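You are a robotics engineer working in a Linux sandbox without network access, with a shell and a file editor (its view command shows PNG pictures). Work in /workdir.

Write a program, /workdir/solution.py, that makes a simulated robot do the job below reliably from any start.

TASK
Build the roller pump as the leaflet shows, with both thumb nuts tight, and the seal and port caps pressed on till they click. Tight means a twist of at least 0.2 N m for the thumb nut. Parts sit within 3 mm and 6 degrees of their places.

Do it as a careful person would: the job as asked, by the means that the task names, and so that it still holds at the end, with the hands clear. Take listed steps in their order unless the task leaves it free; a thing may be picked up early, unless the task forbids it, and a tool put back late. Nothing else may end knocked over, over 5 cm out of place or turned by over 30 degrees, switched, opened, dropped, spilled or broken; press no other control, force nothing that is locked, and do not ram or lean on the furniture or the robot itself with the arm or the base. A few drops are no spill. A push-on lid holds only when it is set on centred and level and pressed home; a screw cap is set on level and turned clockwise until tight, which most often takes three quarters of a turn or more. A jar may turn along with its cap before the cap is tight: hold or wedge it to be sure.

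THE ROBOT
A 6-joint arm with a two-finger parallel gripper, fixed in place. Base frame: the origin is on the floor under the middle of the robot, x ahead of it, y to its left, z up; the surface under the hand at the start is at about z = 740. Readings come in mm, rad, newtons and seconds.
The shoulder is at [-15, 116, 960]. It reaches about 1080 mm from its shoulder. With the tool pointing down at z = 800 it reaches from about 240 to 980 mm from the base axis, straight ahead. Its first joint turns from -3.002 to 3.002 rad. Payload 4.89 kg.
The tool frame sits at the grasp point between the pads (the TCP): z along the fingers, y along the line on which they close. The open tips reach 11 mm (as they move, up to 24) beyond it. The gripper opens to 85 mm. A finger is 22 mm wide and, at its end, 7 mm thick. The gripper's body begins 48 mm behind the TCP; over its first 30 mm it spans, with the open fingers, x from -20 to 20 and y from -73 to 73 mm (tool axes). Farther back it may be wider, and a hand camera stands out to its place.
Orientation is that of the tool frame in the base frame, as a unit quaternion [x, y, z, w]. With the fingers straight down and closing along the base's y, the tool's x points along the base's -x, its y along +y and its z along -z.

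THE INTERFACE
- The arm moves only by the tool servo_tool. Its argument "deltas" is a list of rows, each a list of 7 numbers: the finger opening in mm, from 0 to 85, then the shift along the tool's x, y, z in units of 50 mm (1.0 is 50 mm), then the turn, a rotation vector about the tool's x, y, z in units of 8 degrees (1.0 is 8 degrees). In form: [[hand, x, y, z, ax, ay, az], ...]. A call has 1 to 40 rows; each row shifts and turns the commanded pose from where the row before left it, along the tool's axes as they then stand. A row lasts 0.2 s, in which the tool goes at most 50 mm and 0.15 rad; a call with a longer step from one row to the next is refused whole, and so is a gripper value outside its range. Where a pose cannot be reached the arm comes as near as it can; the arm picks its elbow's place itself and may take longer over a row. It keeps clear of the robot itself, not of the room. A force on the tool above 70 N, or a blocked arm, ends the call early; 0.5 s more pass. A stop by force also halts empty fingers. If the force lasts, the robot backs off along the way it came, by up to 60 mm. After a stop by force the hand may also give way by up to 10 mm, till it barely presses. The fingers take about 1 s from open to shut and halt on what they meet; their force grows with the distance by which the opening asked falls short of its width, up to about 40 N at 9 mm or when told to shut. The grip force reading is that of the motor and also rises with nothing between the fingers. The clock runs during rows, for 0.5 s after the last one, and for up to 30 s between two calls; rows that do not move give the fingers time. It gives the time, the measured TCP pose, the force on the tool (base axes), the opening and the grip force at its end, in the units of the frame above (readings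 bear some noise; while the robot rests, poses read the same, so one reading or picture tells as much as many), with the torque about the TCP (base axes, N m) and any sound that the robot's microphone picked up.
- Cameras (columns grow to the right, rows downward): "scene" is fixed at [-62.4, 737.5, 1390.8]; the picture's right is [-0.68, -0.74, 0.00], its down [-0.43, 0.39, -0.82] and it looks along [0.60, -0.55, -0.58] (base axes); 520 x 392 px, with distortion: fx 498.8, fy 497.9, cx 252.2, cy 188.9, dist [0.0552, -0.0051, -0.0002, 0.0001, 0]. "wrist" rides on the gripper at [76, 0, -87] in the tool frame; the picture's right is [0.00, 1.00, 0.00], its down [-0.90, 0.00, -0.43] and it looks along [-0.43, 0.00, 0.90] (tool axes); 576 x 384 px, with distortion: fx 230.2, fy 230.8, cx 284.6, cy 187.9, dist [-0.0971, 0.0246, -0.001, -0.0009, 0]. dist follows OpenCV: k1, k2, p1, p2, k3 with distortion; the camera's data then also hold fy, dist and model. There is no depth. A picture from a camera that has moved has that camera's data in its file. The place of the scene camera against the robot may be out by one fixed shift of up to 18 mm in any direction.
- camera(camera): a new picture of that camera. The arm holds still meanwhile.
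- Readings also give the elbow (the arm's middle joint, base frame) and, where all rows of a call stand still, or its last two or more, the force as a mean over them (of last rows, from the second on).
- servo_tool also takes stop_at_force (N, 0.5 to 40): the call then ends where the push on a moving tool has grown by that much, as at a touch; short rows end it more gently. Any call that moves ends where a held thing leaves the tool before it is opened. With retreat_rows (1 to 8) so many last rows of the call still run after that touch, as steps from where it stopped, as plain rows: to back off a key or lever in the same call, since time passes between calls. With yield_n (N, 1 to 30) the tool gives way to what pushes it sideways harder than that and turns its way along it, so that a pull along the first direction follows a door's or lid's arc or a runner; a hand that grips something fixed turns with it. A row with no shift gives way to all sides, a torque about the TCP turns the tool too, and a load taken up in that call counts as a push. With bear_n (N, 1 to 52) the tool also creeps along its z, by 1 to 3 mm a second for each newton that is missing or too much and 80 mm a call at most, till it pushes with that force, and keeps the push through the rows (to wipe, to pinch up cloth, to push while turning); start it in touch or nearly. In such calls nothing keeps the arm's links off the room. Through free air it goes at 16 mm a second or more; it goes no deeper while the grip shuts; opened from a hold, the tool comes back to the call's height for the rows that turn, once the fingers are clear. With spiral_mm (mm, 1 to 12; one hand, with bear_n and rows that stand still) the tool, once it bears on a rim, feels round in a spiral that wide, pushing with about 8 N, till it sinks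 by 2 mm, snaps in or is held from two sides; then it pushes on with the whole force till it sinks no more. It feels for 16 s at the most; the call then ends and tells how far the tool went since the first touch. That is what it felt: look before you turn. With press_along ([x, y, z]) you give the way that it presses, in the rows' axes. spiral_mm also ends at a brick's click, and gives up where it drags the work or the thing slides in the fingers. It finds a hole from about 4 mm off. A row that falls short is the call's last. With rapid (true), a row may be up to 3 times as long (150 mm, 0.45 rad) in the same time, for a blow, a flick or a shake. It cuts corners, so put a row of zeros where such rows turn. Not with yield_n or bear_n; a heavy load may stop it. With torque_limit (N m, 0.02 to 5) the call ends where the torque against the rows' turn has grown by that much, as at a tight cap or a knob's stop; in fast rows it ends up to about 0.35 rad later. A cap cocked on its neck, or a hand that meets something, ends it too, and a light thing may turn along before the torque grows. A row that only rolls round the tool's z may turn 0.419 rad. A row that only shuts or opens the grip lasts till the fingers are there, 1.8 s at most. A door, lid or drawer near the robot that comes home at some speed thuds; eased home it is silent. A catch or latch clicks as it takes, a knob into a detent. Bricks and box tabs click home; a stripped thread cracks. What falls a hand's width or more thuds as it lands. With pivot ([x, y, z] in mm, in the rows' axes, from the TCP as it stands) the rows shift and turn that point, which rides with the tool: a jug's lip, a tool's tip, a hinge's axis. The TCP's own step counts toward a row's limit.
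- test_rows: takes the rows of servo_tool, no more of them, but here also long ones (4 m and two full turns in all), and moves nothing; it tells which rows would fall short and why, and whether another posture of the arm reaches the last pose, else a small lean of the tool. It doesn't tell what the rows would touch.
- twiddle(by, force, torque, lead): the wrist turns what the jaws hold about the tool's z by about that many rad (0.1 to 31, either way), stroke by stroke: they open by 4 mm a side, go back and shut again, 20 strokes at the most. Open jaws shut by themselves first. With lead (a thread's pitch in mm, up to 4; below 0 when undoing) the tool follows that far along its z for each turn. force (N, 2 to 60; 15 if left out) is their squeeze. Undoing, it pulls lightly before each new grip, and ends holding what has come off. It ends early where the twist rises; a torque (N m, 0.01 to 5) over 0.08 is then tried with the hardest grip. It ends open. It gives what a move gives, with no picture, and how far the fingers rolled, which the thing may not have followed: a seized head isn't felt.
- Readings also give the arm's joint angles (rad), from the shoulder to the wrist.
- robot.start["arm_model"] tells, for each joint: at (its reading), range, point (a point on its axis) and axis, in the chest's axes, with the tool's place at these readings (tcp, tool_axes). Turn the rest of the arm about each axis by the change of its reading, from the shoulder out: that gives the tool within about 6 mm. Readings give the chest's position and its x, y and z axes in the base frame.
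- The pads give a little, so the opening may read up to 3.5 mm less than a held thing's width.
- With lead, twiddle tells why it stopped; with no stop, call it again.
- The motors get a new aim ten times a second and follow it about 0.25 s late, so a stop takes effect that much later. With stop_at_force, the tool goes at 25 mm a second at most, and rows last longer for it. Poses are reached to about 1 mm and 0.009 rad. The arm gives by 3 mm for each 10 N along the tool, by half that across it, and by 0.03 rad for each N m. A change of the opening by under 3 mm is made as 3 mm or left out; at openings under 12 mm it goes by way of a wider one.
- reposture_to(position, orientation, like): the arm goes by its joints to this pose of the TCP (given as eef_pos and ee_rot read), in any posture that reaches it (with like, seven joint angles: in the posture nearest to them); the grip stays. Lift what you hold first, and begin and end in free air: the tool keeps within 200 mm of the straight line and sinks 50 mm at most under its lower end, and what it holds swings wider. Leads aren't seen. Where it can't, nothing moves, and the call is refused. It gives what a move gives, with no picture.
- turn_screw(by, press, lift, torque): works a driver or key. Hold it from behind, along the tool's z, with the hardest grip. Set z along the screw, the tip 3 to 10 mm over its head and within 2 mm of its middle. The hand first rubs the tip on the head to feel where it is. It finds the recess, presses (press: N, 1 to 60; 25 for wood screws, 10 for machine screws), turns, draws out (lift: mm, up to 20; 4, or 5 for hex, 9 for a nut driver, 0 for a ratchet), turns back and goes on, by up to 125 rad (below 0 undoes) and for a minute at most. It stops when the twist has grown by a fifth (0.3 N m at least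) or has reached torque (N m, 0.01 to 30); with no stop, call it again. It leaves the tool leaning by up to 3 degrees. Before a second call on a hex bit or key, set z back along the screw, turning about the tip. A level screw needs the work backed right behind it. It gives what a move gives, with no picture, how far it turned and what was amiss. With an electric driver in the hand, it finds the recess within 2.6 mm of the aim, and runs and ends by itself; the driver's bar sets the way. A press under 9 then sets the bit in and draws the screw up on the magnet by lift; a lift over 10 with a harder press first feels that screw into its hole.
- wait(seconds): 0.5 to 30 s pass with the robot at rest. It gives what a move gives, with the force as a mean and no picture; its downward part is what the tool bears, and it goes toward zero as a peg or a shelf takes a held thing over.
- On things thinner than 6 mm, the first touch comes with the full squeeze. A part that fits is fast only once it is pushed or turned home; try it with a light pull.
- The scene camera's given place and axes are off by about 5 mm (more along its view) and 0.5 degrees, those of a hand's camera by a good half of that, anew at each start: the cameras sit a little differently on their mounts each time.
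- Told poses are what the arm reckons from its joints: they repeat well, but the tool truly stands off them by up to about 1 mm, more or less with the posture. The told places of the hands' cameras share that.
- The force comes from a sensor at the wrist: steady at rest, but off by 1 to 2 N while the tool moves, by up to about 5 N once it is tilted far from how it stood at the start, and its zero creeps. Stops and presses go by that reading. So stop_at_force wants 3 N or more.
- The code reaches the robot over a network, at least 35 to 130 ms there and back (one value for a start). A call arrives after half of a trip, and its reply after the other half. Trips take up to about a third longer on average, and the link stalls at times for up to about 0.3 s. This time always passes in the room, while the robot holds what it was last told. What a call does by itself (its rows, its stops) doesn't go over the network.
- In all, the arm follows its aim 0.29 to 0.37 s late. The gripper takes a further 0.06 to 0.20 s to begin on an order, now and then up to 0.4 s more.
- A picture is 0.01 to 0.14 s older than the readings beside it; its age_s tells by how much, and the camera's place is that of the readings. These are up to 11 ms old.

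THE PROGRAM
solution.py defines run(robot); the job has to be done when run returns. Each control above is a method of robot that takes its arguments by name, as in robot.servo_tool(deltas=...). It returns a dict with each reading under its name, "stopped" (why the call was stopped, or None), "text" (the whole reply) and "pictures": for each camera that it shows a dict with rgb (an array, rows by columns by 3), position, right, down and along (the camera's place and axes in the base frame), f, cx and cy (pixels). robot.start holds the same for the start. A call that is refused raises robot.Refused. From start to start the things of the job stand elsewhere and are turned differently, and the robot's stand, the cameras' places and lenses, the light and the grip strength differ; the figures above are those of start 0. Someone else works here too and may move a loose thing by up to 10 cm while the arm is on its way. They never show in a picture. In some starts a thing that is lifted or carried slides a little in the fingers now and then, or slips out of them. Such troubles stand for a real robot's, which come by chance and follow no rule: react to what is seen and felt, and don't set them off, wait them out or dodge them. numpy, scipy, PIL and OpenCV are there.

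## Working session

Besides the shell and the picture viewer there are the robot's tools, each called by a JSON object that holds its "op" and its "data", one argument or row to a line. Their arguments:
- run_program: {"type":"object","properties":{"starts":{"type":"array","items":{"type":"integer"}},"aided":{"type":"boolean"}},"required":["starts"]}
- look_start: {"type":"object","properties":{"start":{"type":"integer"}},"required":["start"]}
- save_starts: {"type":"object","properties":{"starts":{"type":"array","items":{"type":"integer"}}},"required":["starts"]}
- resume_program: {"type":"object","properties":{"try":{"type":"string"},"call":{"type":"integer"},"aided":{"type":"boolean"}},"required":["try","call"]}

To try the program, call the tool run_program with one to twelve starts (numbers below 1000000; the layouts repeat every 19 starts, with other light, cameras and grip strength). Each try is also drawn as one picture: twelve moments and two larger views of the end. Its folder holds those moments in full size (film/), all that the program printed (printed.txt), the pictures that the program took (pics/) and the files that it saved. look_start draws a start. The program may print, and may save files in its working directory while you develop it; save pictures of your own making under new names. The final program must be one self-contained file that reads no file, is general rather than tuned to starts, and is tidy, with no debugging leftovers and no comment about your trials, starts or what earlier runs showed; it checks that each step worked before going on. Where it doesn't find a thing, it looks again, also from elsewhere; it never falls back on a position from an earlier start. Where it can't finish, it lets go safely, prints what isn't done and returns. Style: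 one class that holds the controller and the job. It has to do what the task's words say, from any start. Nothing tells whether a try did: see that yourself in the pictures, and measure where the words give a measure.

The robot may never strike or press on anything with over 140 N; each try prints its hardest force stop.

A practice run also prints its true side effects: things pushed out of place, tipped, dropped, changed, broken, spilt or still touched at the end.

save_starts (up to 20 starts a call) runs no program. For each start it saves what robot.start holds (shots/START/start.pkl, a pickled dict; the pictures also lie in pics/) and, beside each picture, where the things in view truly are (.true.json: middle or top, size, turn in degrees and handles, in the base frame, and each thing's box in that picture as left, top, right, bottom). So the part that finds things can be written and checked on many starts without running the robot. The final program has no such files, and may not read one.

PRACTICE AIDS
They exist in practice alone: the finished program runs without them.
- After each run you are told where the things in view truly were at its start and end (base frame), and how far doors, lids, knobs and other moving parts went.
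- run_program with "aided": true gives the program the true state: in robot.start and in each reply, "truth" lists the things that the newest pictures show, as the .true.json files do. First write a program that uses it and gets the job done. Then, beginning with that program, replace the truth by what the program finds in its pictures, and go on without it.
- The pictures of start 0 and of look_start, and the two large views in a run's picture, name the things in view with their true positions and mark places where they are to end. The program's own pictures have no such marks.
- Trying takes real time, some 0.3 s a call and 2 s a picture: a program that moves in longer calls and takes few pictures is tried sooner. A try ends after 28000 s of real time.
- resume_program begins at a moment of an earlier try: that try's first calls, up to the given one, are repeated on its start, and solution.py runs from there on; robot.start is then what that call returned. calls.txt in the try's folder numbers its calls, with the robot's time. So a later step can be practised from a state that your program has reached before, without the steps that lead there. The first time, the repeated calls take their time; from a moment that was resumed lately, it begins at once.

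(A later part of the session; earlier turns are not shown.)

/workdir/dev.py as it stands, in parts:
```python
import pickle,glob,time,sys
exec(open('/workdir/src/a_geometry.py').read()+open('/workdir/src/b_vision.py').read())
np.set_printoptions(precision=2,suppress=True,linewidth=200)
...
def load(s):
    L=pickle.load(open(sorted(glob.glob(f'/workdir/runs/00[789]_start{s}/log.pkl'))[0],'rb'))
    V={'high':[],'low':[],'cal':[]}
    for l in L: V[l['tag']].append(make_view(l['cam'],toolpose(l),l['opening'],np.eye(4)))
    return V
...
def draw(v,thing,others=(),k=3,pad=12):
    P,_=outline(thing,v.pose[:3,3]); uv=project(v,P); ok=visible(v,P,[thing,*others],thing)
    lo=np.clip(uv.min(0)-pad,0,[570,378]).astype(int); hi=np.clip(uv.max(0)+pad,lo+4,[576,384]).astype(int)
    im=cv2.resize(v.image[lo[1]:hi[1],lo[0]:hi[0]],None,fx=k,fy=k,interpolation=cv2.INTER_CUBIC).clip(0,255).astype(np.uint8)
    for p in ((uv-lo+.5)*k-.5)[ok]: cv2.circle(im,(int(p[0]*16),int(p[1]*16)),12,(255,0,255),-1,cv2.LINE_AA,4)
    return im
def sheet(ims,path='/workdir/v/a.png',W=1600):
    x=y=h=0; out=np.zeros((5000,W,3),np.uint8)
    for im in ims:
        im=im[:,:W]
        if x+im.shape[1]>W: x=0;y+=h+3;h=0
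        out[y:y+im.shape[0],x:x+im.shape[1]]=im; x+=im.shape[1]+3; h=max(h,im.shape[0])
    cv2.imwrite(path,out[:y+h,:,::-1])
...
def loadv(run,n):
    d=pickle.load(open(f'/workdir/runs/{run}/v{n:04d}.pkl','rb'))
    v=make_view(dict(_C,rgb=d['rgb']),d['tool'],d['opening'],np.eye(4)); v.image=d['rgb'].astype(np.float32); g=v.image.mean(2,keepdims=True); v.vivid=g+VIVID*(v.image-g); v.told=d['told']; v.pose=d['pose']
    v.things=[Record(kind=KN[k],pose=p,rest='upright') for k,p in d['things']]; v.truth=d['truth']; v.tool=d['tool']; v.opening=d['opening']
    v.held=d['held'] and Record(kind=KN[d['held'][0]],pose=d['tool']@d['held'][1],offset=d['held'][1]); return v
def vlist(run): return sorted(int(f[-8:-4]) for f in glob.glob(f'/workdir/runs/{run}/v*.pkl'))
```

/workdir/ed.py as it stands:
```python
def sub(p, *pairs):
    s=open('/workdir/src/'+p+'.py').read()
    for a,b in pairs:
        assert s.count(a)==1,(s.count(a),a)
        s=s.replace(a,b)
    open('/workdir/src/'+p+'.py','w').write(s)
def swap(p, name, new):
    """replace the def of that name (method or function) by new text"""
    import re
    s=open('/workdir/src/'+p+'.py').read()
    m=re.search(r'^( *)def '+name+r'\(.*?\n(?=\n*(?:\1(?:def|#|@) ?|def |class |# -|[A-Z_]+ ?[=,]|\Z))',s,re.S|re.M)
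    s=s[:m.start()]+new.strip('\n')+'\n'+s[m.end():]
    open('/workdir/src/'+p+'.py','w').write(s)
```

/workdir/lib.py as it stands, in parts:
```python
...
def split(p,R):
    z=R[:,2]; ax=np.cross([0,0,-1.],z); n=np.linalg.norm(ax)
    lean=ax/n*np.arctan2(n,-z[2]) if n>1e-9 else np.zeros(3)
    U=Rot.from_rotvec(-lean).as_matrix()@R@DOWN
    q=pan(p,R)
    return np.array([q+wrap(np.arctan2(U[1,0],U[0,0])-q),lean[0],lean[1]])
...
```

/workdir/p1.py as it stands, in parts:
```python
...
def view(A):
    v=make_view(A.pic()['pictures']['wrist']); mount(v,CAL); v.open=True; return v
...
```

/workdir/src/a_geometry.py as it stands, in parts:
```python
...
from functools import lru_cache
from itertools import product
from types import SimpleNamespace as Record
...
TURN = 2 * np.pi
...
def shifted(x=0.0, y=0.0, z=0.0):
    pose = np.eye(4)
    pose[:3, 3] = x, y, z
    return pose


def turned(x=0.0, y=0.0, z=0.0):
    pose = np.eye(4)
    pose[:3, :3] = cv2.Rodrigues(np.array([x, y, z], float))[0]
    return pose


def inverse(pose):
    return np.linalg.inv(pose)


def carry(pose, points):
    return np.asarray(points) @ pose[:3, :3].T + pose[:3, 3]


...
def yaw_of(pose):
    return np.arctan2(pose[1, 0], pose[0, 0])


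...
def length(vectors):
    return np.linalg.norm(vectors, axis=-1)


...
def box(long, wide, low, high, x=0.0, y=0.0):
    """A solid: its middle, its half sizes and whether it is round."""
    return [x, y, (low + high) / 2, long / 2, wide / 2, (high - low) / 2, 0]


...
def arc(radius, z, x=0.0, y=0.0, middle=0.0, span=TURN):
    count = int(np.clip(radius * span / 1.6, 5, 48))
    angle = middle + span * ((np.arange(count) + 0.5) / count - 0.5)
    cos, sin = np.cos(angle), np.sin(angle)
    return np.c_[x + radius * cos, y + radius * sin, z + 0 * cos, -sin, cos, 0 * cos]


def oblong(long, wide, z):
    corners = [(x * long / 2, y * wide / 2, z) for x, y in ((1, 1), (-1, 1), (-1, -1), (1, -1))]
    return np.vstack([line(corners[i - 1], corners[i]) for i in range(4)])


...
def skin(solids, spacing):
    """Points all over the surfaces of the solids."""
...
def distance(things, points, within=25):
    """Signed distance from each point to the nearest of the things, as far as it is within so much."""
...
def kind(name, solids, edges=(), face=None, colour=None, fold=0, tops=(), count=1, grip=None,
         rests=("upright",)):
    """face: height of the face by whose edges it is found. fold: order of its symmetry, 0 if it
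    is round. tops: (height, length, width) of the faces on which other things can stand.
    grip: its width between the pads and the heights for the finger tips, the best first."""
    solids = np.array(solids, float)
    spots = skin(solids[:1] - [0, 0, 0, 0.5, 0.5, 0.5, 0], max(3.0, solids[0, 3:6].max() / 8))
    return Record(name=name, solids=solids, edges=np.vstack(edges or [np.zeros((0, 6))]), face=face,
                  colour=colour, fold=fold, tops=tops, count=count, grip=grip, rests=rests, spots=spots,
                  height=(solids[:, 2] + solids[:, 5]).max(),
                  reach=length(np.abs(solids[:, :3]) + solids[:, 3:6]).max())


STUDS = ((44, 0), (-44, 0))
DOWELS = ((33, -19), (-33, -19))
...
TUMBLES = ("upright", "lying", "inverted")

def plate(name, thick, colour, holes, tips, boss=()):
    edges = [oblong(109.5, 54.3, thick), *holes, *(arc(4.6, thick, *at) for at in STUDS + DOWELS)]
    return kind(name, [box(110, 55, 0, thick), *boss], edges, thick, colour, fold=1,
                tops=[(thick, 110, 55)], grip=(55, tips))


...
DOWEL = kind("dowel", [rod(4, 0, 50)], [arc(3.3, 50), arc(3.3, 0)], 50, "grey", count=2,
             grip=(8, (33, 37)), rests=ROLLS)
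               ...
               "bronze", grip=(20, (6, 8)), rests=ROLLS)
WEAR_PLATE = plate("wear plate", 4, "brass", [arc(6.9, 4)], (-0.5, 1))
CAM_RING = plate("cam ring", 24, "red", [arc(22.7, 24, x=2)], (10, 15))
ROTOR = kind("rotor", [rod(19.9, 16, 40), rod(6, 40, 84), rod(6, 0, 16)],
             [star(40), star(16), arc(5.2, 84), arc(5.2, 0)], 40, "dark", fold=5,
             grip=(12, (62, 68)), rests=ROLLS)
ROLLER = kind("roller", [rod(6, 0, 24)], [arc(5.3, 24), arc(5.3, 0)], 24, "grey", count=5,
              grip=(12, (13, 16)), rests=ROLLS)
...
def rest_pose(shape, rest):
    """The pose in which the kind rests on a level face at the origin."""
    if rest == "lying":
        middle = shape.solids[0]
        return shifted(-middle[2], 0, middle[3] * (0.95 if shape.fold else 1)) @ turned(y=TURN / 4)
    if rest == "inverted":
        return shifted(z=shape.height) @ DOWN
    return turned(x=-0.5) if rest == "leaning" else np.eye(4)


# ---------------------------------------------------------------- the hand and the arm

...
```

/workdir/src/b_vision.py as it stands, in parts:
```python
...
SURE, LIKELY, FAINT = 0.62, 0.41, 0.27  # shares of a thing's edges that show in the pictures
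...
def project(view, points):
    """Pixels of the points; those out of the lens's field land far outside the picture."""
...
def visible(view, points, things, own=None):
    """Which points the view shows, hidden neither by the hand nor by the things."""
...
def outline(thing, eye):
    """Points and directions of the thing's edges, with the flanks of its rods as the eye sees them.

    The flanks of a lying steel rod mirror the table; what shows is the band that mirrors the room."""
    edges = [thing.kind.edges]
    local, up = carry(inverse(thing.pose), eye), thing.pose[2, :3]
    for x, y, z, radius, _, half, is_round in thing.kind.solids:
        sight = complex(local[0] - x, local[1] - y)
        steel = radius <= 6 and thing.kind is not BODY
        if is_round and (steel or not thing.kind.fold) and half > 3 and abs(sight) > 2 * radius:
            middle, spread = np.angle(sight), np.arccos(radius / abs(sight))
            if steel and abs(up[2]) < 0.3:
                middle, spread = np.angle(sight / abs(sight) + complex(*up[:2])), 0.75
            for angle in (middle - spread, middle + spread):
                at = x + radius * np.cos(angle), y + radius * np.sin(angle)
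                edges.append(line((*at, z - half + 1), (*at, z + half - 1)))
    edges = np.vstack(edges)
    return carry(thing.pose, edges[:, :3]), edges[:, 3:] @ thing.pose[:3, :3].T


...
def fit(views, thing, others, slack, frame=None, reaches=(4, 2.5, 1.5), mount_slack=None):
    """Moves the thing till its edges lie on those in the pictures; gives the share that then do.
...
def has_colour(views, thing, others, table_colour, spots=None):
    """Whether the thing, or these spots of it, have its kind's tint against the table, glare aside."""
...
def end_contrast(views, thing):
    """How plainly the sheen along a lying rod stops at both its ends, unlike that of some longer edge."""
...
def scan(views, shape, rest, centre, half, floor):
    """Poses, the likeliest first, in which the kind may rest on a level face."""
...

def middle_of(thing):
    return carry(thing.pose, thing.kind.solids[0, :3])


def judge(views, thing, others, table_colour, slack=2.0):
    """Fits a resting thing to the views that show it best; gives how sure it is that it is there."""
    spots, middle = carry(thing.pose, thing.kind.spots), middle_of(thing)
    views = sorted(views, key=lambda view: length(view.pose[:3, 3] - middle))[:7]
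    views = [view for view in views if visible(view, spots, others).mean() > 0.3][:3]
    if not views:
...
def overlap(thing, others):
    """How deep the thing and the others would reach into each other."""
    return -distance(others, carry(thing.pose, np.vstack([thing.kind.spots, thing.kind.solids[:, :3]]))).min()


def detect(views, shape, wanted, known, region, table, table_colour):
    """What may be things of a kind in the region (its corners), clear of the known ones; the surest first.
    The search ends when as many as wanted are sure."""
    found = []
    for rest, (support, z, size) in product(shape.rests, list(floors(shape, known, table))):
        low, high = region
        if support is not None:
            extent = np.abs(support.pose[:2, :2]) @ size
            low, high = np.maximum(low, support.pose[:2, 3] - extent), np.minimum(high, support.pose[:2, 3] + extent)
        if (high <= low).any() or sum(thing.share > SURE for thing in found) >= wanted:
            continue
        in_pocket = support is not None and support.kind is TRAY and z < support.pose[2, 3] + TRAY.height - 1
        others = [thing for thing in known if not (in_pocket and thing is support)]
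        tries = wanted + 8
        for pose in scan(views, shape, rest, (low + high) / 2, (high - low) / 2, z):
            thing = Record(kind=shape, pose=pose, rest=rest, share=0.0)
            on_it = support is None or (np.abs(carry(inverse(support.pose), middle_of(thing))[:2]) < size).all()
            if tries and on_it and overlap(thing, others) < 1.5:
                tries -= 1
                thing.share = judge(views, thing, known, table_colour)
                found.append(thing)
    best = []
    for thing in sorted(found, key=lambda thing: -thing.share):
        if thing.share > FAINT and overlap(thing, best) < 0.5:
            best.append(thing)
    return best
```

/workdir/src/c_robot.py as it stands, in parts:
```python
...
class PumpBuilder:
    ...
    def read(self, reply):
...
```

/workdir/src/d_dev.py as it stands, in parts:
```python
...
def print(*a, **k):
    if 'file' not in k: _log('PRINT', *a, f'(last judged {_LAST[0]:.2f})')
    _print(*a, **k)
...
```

```bash
cd /workdir && cat > t11.py <<'E'
from dev import *
import re
ims=[]
for run,name,n0,K in (('023_start24','wear plate',175,WEAR_PLATE),('023_start27','wear plate',183,WEAR_PLATE),('023_start29','roller',420,ROLLER),('023_start37','rotor',229,ROTOR)):
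    c=0
    for n in [k for k in vlist(run) if k>n0][:40]:
        v=loadv(run,n); tr=[t for t in v.truth if name in t['name'] and (K is not ROLLER or t['centre'][2]<749)]
        if not tr: continue
        p=np.array(tr[0]['centre']); uv=project(v,p[None])[0]
        if not (60<uv[0]<516 and 50<uv[1]<250) or length(v.pose[:3,3]-p)>300: continue
        if c==0: print(run,tr[0])
        r=int(max(45,K.reach*1.3)); x,y=uv.astype(int); im=np.pad(v.image,((r,r),(r,r),(0,0)))[y:y+2*r,x:x+2*r]
        ims.append(cv2.resize(im,(390,390),interpolation=cv2.INTER_CUBIC).clip(0,255).astype(np.uint8)); c+=1
        if c==2: break
sheet(ims)
import collections
D=[]
for f in glob.glob('runs/02[23]*/dev.log'):
    step=None
    for l in open(f):
        if '==== step' in l: step=l.split('step')[1].strip()
        m=re.search(r'truth d \[(.*?)\] tilt (\d+)',l)
        if m:
            d=np.array(m[1].split(),float)
            if step.split(' ',1)[1]=='cover': d[2]+=0
            if np.abs(d).max()>1.9 or int(m[2])>2: print(f[5:-8],step,l.split('check_held')[1].strip())
E
python3 t11.py | sed 's/  */ /g'
```

```text
023_start24 {'name': 'brass wear plate', 'centre': [710.0, 200.0, 804.0], 'size': [110.0, 55.0, 4.0], 'yaw': -90.0, 'tilt': 23, 'foot_top_z': [791.0, 817.0]}
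023_start27 {'name': 'brass wear plate', 'centre': [598.0, 98.0, 753.0], 'size': [110.0, 55.0, 4.0], 'yaw': -109.0, 'tilt': 157, 'foot_top_z': [740.0, 765.0]}
023_start29 {'name': 'pump roller', 'centre': [651.0, 335.0, 746.0], 'size': [12.0, 12.0, 24.0], 'yaw': 112.0, 'tilt': 90, 'foot_top_z': [738.0, 754.0]}
023_start37 {'name': 'pump rotor', 'centre': [810.0, 199.0, 808.0], 'size': [39.0, 40.0, 84.0], 'yaw': 57.0, 'tilt': 0, 'foot_top_z': [766.0, 850.0]}
023_start37 5 rotor d [-1.1 -0.1 -1.5] rot [-0. -0.2 -0. ] share 0.36 slid 2.5 truth d [-0.7 -0.6 18.9] tilt 0
023_start22 7 roller d [0.2 0. 0.1] rot [-0. -0.3 0. ] share 0.55 slid 0.7 truth d [ 0.2 -0.2 -0.3] tilt 179
023_start33 13 washer d [-0.6 -0.2 0.2] rot [ 0. -0.9 0. ] share 0.53 slid 0.7 truth d [ 0.7 0.2 -2. ] tilt 0
022_start0 13 washer d [ 0.2 0.1 -1.6] rot [ 0. -3.4 -0. ] share 0.51 slid 1.6 truth d [ 1.4 -0.1 -3.1] tilt 16
```

View /workdir/v/a.png

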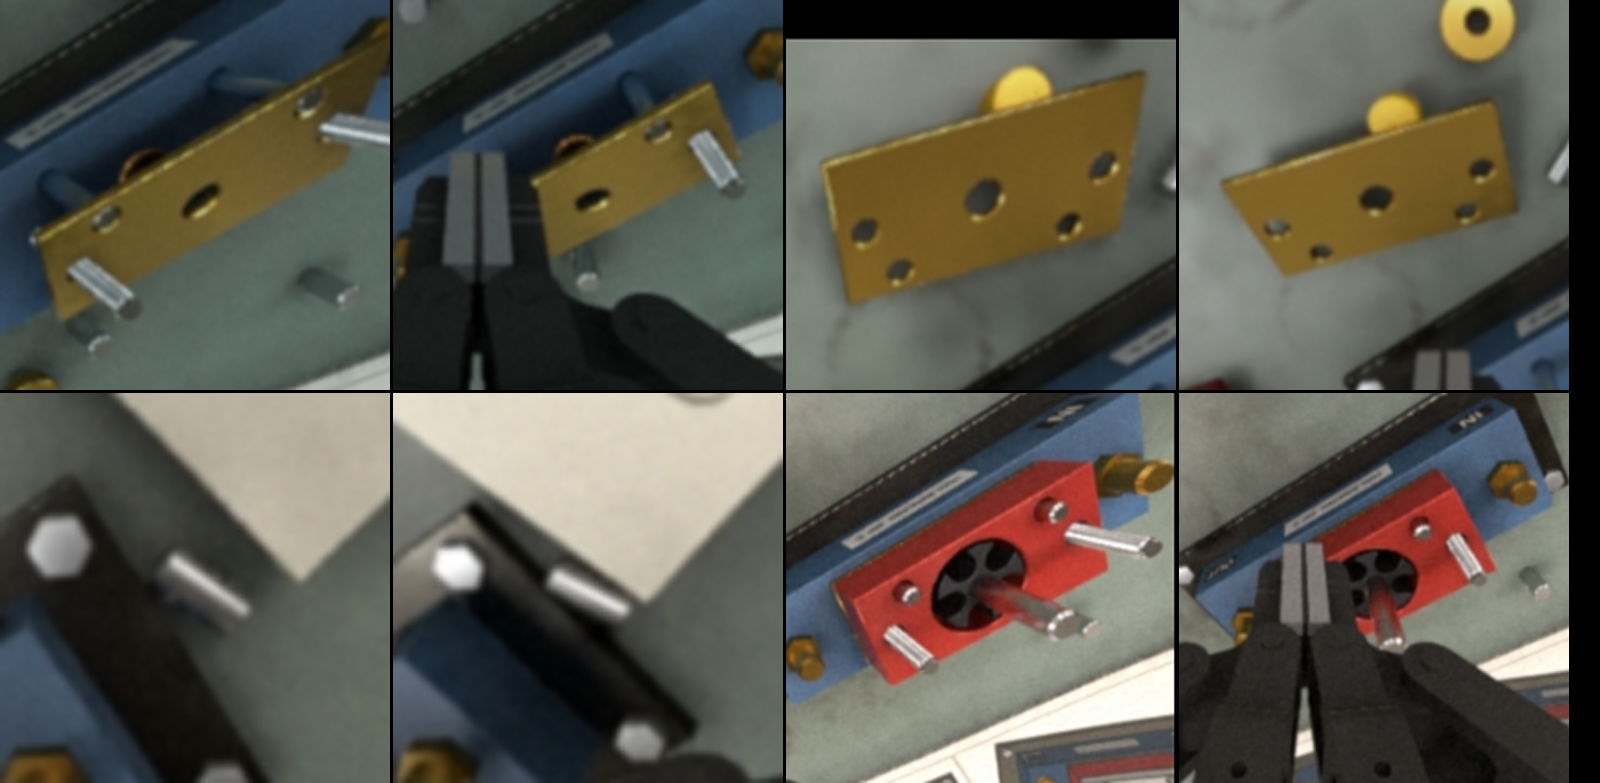

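```bash
cd /workdir
python3 - <<'E'
from ed import *
sub('a_geometry',
('''         rests=("upright",)):
    """face: height''','''         rests=("upright",), underside=None):
    """face: height'''),
('''    grip: its width between the pads and the heights for the finger tips, the best first."""''',
'''    grip: its width between the pads and the heights for the finger tips, the best first.
    underside: the edges that show from below, where they are others."""'''),
('''rests=rests, spots=spots,
''','''rests=rests, spots=spots, underside=underside,
'''),
('''    edges = [oblong(109.5, 54.3, thick), *holes, *(arc(4.6, thick, *at) for at in STUDS + DOWELS)]
    return kind(name, [box(110, 55, 0, thick), *boss], edges, thick, colour, fold=1,
                tops=[(thick, 110, 55)], grip=(55, tips))''',
'''    edges = np.vstack([oblong(109.5, 54.3, thick), *holes, *(arc(4.6, thick, *at) for at in STUDS + DOWELS)])
    return kind(name, [box(110, 55, 0, thick), *boss], [edges], thick, colour, fold=1, tops=[(thick, 110, 55)],
                grip=(55, tips), rests=rests, underside=edges[edges[:, 2] == thick] * [1, 1, 0, 1, 1, 1])'''),
('def plate(name, thick, colour, holes, tips, boss=()):','def plate(name, thick, colour, holes, tips, boss=(), rests=TUMBLES):'),
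('[arc(6.9, 4)], (-0.5, 1))','[arc(6.9, 4)], (-0.5, 0.3), rests=("upright",))'),
('middle[3] * (0.95 if shape.fold else 1)','middle[3] * (0.95 if shape is ROTOR else 1)'),
('''# ---------------------------------------------------------------- the hand and the arm''','''def middle_of(thing):
    return carry(thing.pose, thing.kind.solids[0, :3])


def points_of(thing):
    return carry(thing.pose, skin(thing.kind.solids, 5))


# ---------------------------------------------------------------- the hand and the arm'''))
sub('b_vision',
('''def middle_of(thing):
    return carry(thing.pose, thing.kind.solids[0, :3])


''',''),
('''    edges = [thing.kind.edges]
    local, up = carry(inverse(thing.pose), eye), thing.pose[2, :3]
''','''    local, up = carry(inverse(thing.pose), eye), thing.pose[2, :3]
    edges = [thing.kind.edges if local[2] > 0 or thing.kind.underside is None else thing.kind.underside]
'''),
('''if steel and abs(up[2]) < 0.3:''','''if steel and abs(up[2]) < 0.6:'''),
('''np.angle(sight / abs(sight) + complex(*up[:2])), 0.75''','''np.angle(sight / abs(sight) + complex(*up[:2]) / length(up[:2])), 0.75'''))
swap('b_vision','judge','''
def best_views(views, thing, others, count):
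    """Of the views nearest to the thing, so many that show it well."""
    spots, middle = carry(thing.pose, thing.kind.spots), middle_of(thing)
    views = sorted(views, key=lambda view: length(view.pose[:3, 3] - middle))[:7]
    shown = [visible(view, spots, others).mean() for view in views]
    return [view for view, share in zip(views, shown) if share > max(0.1, 0.5 * max(shown))][:count]


def judge(views, thing, others, table_colour, slack=2.0):
    """Fits a resting thing to the views that show it best; gives how sure it is that it is there."""
    loose = thing.rest == "askew" and len(views) > 1
    views = best_views(views, thing, others, 3 + loose)
    if len(views) < 1 + 2 * loose:
        return 0.0
    slacks = [slack, slack, slack * loose, 0.05 * slack * loose, 0.05 * slack * loose, 0.1]
    share = fit(views, thing, others, slacks, shifted(*middle_of(thing)),
                (2.5, 1.5, 1.5) if slack < 3 else (6, 4, 2.5, 1.5) if slack < 5 else (12, 9, 6, 4, 2.5, 1.5))
    if thing.kind in (ROLLER, DOWEL) and abs(thing.pose[2, 2]) < 0.6:
        share *= min(1.0, 0.4 + end_contrast(views, thing) / 100)
    return share * has_colour(views, thing, others, table_colour)
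''')
s=open('src/b_vision.py').read()
s+='''

def is_supported(thing, others, table, play):
    """Whether the thing touches something without sinking into it, give or take the play."""
    points = points_of(thing)
    gaps = np.minimum(distance(others, points), points[:, 2] - table)
    return gaps.min() < play and np.percentile(gaps, 10) > -play and points[:, 2].min() > table - play


def detect_askew(views, shape, known, region, table, table_colour):
    """What may be things of a kind that lean on others or hang from them; the surest first."""
    low, high = region
    found = []
    for rest, level in product(shape.rests, range(3, 110, 10)):
        seeds = (Record(kind=shape, pose=pose) for pose in
                 scan(views, shape, rest, (low + high) / 2, (high - low) / 2, table + level))
        seeds = (seed for seed in seeds if is_supported(seed, known, table, 4 + shape.reach / 4))
        for seed in islice(seeds, 3):
            pivot, heading = shifted(*middle_of(seed)), turned(z=yaw_of(seed.pose @ turned(y=-TURN / 4 * (rest == "lying"))))
            for tilt in ((0, 0), (0, 0.4), (0, -0.4), *(() if rest == "lying" else ((0.4, 0), (-0.4, 0)))):
                thing = Record(kind=shape, rest="askew",
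                               pose=pivot @ heading @ turned(*tilt) @ inverse(pivot @ heading) @ seed.pose)
                thing.share = judge(views, thing, known, table_colour, slack=5)
                if thing.share > FAINT:
                    thing.share = judge(views, thing, known, table_colour, slack=3)
                    found += [thing] * bool(is_supported(thing, known, table, 3))
    return distinct(found)
'''
s=s.replace('''    best = []
    for thing in sorted(found, key=lambda thing: -thing.share):
        if thing.share > FAINT and overlap(thing, best) < 0.5:
            best.append(thing)
    return best
''','''    return distinct(found)
''').replace('''def detect(views''','''def distinct(found):
    """The surest of the finds, without those that take up the same room."""
    best = []
    for thing in sorted(found, key=lambda thing: -thing.share):
        if thing.share > FAINT and overlap(thing, best) < 0.5:
            best.append(thing)
    return best


def detect(views''')
open('src/b_vision.py','w').write(s)
sub('a_geometry',('import product','import islice, product'))
E
cat > t14.py <<'E'
from dev import *
def case(run,n0,K,count=6):
    ns=[k for k in vlist(run) if k>n0][:count]; V=[loadv(run,n) for n in ns]
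    st=pickle.load(open(f'runs/{run}/state0.pkl','rb')); known=V[-1].things
    c=np.mean([v.pose[:2,3] for v in V],0)+[65,0]
    t0=time.time(); F=detect_askew(V,K,known,(c-[185,240],c+[205,260]),st['table'],st['table_colour'])
    print(run,'%.0fs'%(time.time()-t0),[(middle_of(t).round(0),round(np.degrees(np.arccos(t.pose[2,2]))),round(t.share,2)) for t in F[:4]])
    return [draw(v,F[0],known,k=2) for v in best_views(V,F[0],known,3)] if F else []
sheet(case('023_start24',175,WEAR_PLATE)+case('023_start27',183,WEAR_PLATE)+case('023_start37',229,ROTOR)+case('022_start2',116,DOWEL))
E
python3 t14.py
```

```text
023_start24 12s [(array([709., 200., 803.]), 22, np.float64(0.75))]
023_start27 11s [(array([598.,  98., 752.]), 22, np.float64(0.91))]
023_start37 15s [(array([834., 247., 844.]), 97, np.float64(0.34)), (array([759., 260., 788.]), 64, np.float64(0.3))]
022_start2 6s [(array([708., 235., 849.]), 18, np.float64(0.28))]
```

```bash
cd /workdir && wc -l src/*.py && cat src/a_geometry.py
```

```text
  321 src/a_geometry.py
  349 src/b_vision.py
  715 src/c_robot.py
   98 src/d_dev.py
 1483 total
"""Builds the roller pump of the leaflet, guided by the wrist camera and the force sensor.

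Lengths are in mm, angles in rad. A pose is a 4 x 4 matrix. A thing is a kind (its shape and
colour) with a pose, whose origin lies in the middle of its foot.
"""
import re
from functools import lru_cache
from itertools import islice, product
from types import SimpleNamespace as Record

import cv2
import numpy as np
from scipy.spatial.transform import Rotation

TURN = 2 * np.pi
UP = np.array([0.0, 0.0, 1.0])


# ---------------------------------------------------------------- poses

def shifted(x=0.0, y=0.0, z=0.0):
    pose = np.eye(4)
    pose[:3, 3] = x, y, z
    return pose


def turned(x=0.0, y=0.0, z=0.0):
    pose = np.eye(4)
    pose[:3, :3] = cv2.Rodrigues(np.array([x, y, z], float))[0]
    return pose


def inverse(pose):
    return np.linalg.inv(pose)


def carry(pose, points):
    return np.asarray(points) @ pose[:3, :3].T + pose[:3, 3]


def rotation_of(pose):
    return Rotation.from_matrix(pose[:3, :3]).as_rotvec()


def yaw_of(pose):
    return np.arctan2(pose[1, 0], pose[0, 0])


def wrapped(angle, period=TURN):
    return (angle + period / 2) % period - period / 2


def pose_of(reading):
    pose = shifted(*reading["eef_pos"])
    pose[:3, :3] = Rotation.from_quat(reading["ee_rot"]).as_matrix()
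    return pose


def length(vectors):
    return np.linalg.norm(vectors, axis=-1)


def apart(first, second):
    """Level distance between two poses."""
    return length(first[:2, 3] - second[:2, 3])


DOWN = turned(y=np.pi)


# ---------------------------------------------------------------- shapes

def box(long, wide, low, high, x=0.0, y=0.0):
    """A solid: its middle, its half sizes and whether it is round."""
    return [x, y, (low + high) / 2, long / 2, wide / 2, (high - low) / 2, 0]


def rod(radius, low, high, x=0.0, y=0.0):
    return [x, y, (low + high) / 2, radius, radius, (high - low) / 2, 1]


def line(start, end):
    """An edge: rows of a point and the direction of the edge there."""
    start, span = np.array(start, float), np.subtract(end, start)
    count = int(np.clip(length(span) / 2, 3, 30))
    points = start + span * (np.arange(count)[:, None] + 0.5) / count
    return np.hstack([points, np.tile(span / length(span), (count, 1))])


def arc(radius, z, x=0.0, y=0.0, middle=0.0, span=TURN):
    count = int(np.clip(radius * span / 1.6, 5, 48))
    angle = middle + span * ((np.arange(count) + 0.5) / count - 0.5)
    cos, sin = np.cos(angle), np.sin(angle)
    return np.c_[x + radius * cos, y + radius * sin, z + 0 * cos, -sin, cos, 0 * cos]


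def oblong(long, wide, z):
    corners = [(x * long / 2, y * wide / 2, z) for x, y in ((1, 1), (-1, 1), (-1, -1), (1, -1))]
    return np.vstack([line(corners[i - 1], corners[i]) for i in range(4)])


def star(z):
    """The outline of the rotor's five pockets and five arms."""
    fifth = np.vstack([arc(6.3, z, x=14, middle=np.pi, span=np.pi),
                       line((14, 6.3, z), (18.9, 6.3, z)), line((14, -6.3, z), (18.9, -6.3, z)),
                       arc(19.9, z, middle=TURN / 10, span=0.6)])
    turns = [turned(z=TURN * i / 5) for i in range(5)]
    return np.vstack([np.hstack([carry(t, fifth[:, :3]), carry(t, fifth[:, 3:])]) for t in turns])


def solid_distance(solids, points):
    """Signed distance from each point to the nearest of the solids."""
    offset = np.abs(points[:, None] - solids[:, :3])
    beyond = offset - solids[:, 3:6]
    is_round = solids[:, 6] > 0
    beyond[:, is_round, 0] = length(offset[:, is_round, :2]) - solids[is_round, 3]
    beyond[:, is_round, 1] = -np.inf
    return (length(np.maximum(beyond, 0)) + np.minimum(beyond.max(2), 0)).min(1)


def solid_between(solids, points, eye, margin):
    """Whether one of the solids, grown by the margin, lies between each point and the eye."""
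    start, ray = points[:, None] - solids[:, :3], (eye - points)[:, None] + 1e-9
    half = solids[:, 3:6] + margin
    near, far = (-half - start) / ray, (half - start) / ray
    enter, leave = np.minimum(near, far).max(2).clip(0), np.maximum(near, far).min(2).clip(None, 1)
    closest = -(start[..., :2] * ray[..., :2]).sum(2) / (ray[..., :2] ** 2).sum(2)
    closest = np.minimum(np.maximum(closest, enter), leave)
    inside = length(start[..., :2] + closest[..., None] * ray[..., :2]) < half[:, 0]
    return ((enter < leave) & (inside | (solids[:, 6] == 0))).any(1)


def skin(solids, spacing):
    """Points all over the surfaces of the solids."""
    parts = []
    for solid in solids:
        axes = [np.linspace(-1, 1, int(2 * half / spacing) + 2) for half in solid[3:6]]
        cube = np.stack(np.meshgrid(*axes), -1).reshape(-1, 3)
        cube = cube[np.abs(cube).max(1) == 1]
        if solid[6]:
            cube[:, :2] *= (np.abs(cube[:, :2]).max(1) / (length(cube[:, :2]) + 1e-9))[:, None]
        parts.append(solid[:3] + cube * solid[3:6])
    return np.vstack(parts)


def distance(things, points, within=25):
    """Signed distance from each point to the nearest of the things, as far as it is within so much."""
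    result, low, high = np.full(len(points), 99.0), points.min(0), points.max(0)
    for thing in things:
        origin, radius = thing.pose[:3, 3], thing.kind.reach + within
        if length(origin.clip(low, high) - origin) < radius:
            near = length(points - origin) < radius
            local = carry(inverse(thing.pose), points[near])
            result[near] = np.minimum(result[near], solid_distance(thing.kind.solids, local))
    return result


# ---------------------------------------------------------------- the things of the job

def kind(name, solids, edges=(), face=None, colour=None, fold=0, tops=(), count=1, grip=None,
         rests=("upright",), underside=None):
    """face: height of the face by whose edges it is found. fold: order of its symmetry, 0 if it
    is round. tops: (height, length, width) of the faces on which other things can stand.
    grip: its width between the pads and the heights for the finger tips, the best first.
    underside: the edges that show from below, where they are others."""
    solids = np.array(solids, float)
    spots = skin(solids[:1] - [0, 0, 0, 0.5, 0.5, 0.5, 0], max(3.0, solids[0, 3:6].max() / 8))
    return Record(name=name, solids=solids, edges=np.vstack(edges or [np.zeros((0, 6))]), face=face,
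                  colour=colour, fold=fold, tops=tops, count=count, grip=grip, rests=rests, spots=spots, underside=underside,
                  height=(solids[:, 2] + solids[:, 5]).max(),
                  reach=length(np.abs(solids[:, :3]) + solids[:, 3:6]).max())


STUDS = ((44, 0), (-44, 0))
DOWELS = ((33, -19), (-33, -19))
PORTS = ((84, 0), (-84, 0))
BODY_TOP, STUD_TOP, PORT_TOP, TRAY_POCKET = 38.0, 96.0, 60.4, 8.0
ROLLS = ("upright", "lying")
TUMBLES = ("upright", "lying", "inverted")


def plate(name, thick, colour, holes, tips, boss=(), rests=TUMBLES):
    edges = np.vstack([oblong(109.5, 54.3, thick), *holes, *(arc(4.6, thick, *at) for at in STUDS + DOWELS)])
    return kind(name, [box(110, 55, 0, thick), *boss], [edges], thick, colour, fold=1, tops=[(thick, 110, 55)],
                grip=(55, tips), rests=rests, underside=edges[edges[:, 2] == thick] * [1, 1, 0, 1, 1, 1])


BODY = kind("pump body",
            [box(204, 64, 8, BODY_TOP), box(250, 96, 0, 8),
             *(rod(3.8, BODY_TOP, STUD_TOP, *at) for at in STUDS),
             *(rod(12, BODY_TOP, 45, *at) for at in PORTS),
             *(rod(7, 45, PORT_TOP, *at) for at in PORTS),
             *(rod(7.5, 8, 13, x, y) for x in (-114, 114) for y in (-37, 37))],
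            [oblong(203.75, 63.55, BODY_TOP), arc(10.6, BODY_TOP),
             *(arc(4.46, BODY_TOP, *at) for at in DOWELS),
             *(arc(3.06, STUD_TOP, *at) for at in STUDS),
             *(arc(5.85, PORT_TOP, *at) for at in PORTS)],
            BODY_TOP, "blue", fold=1, tops=[(8, 250, 96), (BODY_TOP, 204, 64)])
TRAY = kind("parts board", [box(220, 148, 0, 20)], [oblong(220, 148, 20)], 20, "white", fold=2,
            tops=[(20, 220, 148)])
STAND = kind("plate rest", [box(230, 72, 0, 6), *(box(7.4, 43, 6, 14, x) for x in (-92, -42, 28, 72))],
             [oblong(230, 72, 6)], 6, "white", fold=2, tops=[(14, 230, 72), (6, 230, 72)])
LEAFLET = kind("leaflet", [box(425, 4, 0, 300), box(425, 260, 0, 300, y=134)],
               [line((-212, 0, 0), (212, 0, 0)), *(line((x, 0, 0), (x, 0, 150)) for x in (-212, 212))],
               0, "white", fold=1, rests=("leaning",))
DOWEL = kind("dowel", [rod(4, 0, 50)], [arc(3.3, 50), arc(3.3, 0)], 50, "grey", count=2,
             grip=(8, (33, 37)), rests=ROLLS)
BUSHING = kind("bushing", [rod(10, 0, 14)], [arc(r, z) for r in (9.6, 6.3) for z in (0, 14)], 14,
               "bronze", grip=(20, (6, 8)), rests=ROLLS)
WEAR_PLATE = plate("wear plate", 4, "brass", [arc(6.9, 4)], (-0.5, 0.3), rests=("upright",))
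CAM_RING = plate("cam ring", 24, "red", [arc(22.7, 24, x=2)], (10, 15))
ROTOR = kind("rotor", [rod(19.9, 16, 40), rod(6, 40, 84), rod(6, 0, 16)],
             [star(40), star(16), arc(5.2, 84), arc(5.2, 0)], 40, "dark", fold=5,
             grip=(12, (62, 68)), rests=ROLLS)
ROLLER = kind("roller", [rod(6, 0, 24)], [arc(5.3, 24), arc(5.3, 0)], 24, "grey", count=5,
              grip=(12, (13, 16)), rests=ROLLS)
COVER = plate("cover", 12, "grey", [arc(7.5, 12), arc(16, 15.3)], (3, 6), [rod(16, 12, 15.5)])
WASHER = kind("washer", [rod(11, 0, 4)], [arc(r, z) for r in (11, 4.4) for z in (0, 4)], 4, "dark",
              count=2, grip=(22, (-1.5, 0.3)))
NUT = kind("thumb nut", [rod(13.4, 5, 15), rod(8, 0, 5)],
           [arc(13.3, 15), arc(4.3, 15), arc(13.3, 5), arc(8, 0), arc(4.3, 0)], 15, "brass", count=2,
           grip=(27, (6, 9)), rests=TUMBLES)
SEAL = kind("seal", [rod(12.8, 0, 13)], [arc(r, z) for r in (12.65, 5.8) for z in (0, 12.5)], 12.5,
            "green", grip=(26, (5, 7)), rests=ROLLS)
CAP = kind("port cap", [rod(10, 0, 18)], [arc(9.9, 18), arc(9.9, 0), arc(7.5, 0)], 18, "yellow", count=2,
           grip=(20, (8, 11)), rests=TUMBLES)
PARTS = (CAM_RING, COVER, WEAR_PLATE, ROTOR, NUT, SEAL, CAP, BUSHING, WASHER, DOWEL, ROLLER)


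def rest_pose(shape, rest):
    """The pose in which the kind rests on a level face at the origin."""
    if rest == "lying":
        middle = shape.solids[0]
        return shifted(-middle[2], 0, middle[3] * (0.95 if shape is ROTOR else 1)) @ turned(y=TURN / 4)
    if rest == "inverted":
        return shifted(z=shape.height) @ DOWN
    return turned(x=-0.5) if rest == "leaning" else np.eye(4)


def middle_of(thing):
    return carry(thing.pose, thing.kind.solids[0, :3])


def points_of(thing):
    return carry(thing.pose, skin(thing.kind.solids, 5))


# ---------------------------------------------------------------- the hand and the arm

CAMERA_AT, CAMERA_AXIS = np.array([76.0, 0.0, -87.0]), np.array([-0.43, 0.0, 0.90])
UPPER_ARM, FOREARM, WRIST_SIDE, WRIST_LINK, WRIST_TO_TCP = 425.0, 392.0, 134.0, 100.0, 242.0


def tip_reach(opening):
    """How far the finger tips stand out beyond the TCP."""
    return float(np.interp(opening, [20, 27, 40, 55, 70, 85], [24.4, 24.2, 22.6, 20.2, 16.5, 11.0]))


def tips_at(point, yaw, lean, offset, opening):
    """The tool's pose with the finger tips at the point, which lies this far toward the camera from their
    middle. The fingers close across the yaw and point down, leaning ahead along it."""
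    return shifted(*point) @ turned(z=yaw) @ turned(y=-lean) @ DOWN @ shifted(-offset, 0, -tip_reach(opening))


def squared_up(thing, tool):
    """The thing's pose in the tool's frame once the pads have centred it and laid it flat against them."""
    offset = inverse(tool) @ thing.pose
    axis = offset[:3, 1 if thing.kind.fold == 1 else 2]
    square = axis * ([0, 1, 0] if abs(axis[1]) > 0.7 else [1, 0, 1])
    pivot = shifted(*carry(offset, thing.kind.height / 2 * UP))
    return shifted(y=-pivot[1, 3]) @ pivot @ turned(*np.cross(axis, square)) @ inverse(pivot) @ offset


def hand_solids(opening):
    """Two pads, two finger backs, two linkages, then what lies behind the fingers."""
    tip, half = tip_reach(opening), opening / 2
    layers = ((22, 0, 7, tip - 37, tip), (22, 7, 12, tip - 40, tip - 11), (36, 3, 32, -50, tip - 39))
    fingers = [box(long, outer - inner, low, high, y=side * (half + (inner + outer) / 2))
               for long, inner, outer, low, high in layers for side in (-1, 1)]
    return np.array(fingers + [box(40, 124 + opening / 3.5, -80, -48), rod(44, -190, -80),
                               box(34, 50, -135, -70, x=-54), box(56, 44, -112, -72, x=67)], float)


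@lru_cache
def hand_kind(opening):
    solids = hand_solids(opening)
    shape = kind("hand", solids[:7])
    shape.points = np.vstack([skin(solids[:4], 4), skin(solids[4:6], 7), skin(solids[6:], 14)])
    return shape


def posture(shoulder, pose):
    """How the arm stands to reach the pose: its first and last joints, its stretch and its links."""
    wrist = pose[:3, 3] - WRIST_TO_TCP * pose[:3, 2] - shoulder
    pan = np.arctan2(wrist[1], wrist[0]) - np.arcsin(min(1.0, WRIST_SIDE / length(wrist[:2])))
    side = np.array([-np.sin(pan), np.cos(pan), 0.0])
    link = np.cross(pose[:3, 2], side)
    link /= length(link)
    unrolled = pose.copy()
    unrolled[:3, 0], unrolled[:3, 1] = -link, np.cross(link, pose[:3, 2])
    bend = wrist - WRIST_LINK * link
    end = bend - WRIST_SIDE * side
    span = length(end)
    along = (UPPER_ARM ** 2 - FOREARM ** 2 + span ** 2) / (2 * span)
    across = np.sqrt(max(UPPER_ARM ** 2 - along ** 2, 0.0))
    elbow = (along * end + across * np.cross(end, side)) / span
    roll = np.arctan2(*(pose[:3, 0] @ unrolled[:3, 1::-1]))
    return Record(pan=pan, roll=roll, unrolled=unrolled, span=span,
                  reachable=230 < span < UPPER_ARM + FOREARM - 10 and abs(roll) < 2.95,
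                  links=shoulder + np.linspace([wrist, bend, end], [bend, end, elbow], 6).reshape(-1, 3))


def between(shoulder, start, goal, shares):
    """Poses on the straight way from start to goal, on which the last joint turns evenly."""
    first, last = posture(shoulder, start).roll, posture(shoulder, goal).roll
    poses = []
    for share in shares:
        pose = start + share * (goal - start)
        pose[:3, 2] /= length(pose[:3, 2])
        poses.append(posture(shoulder, pose).unrolled @ turned(z=first + share * (last - first)))
    return poses
```

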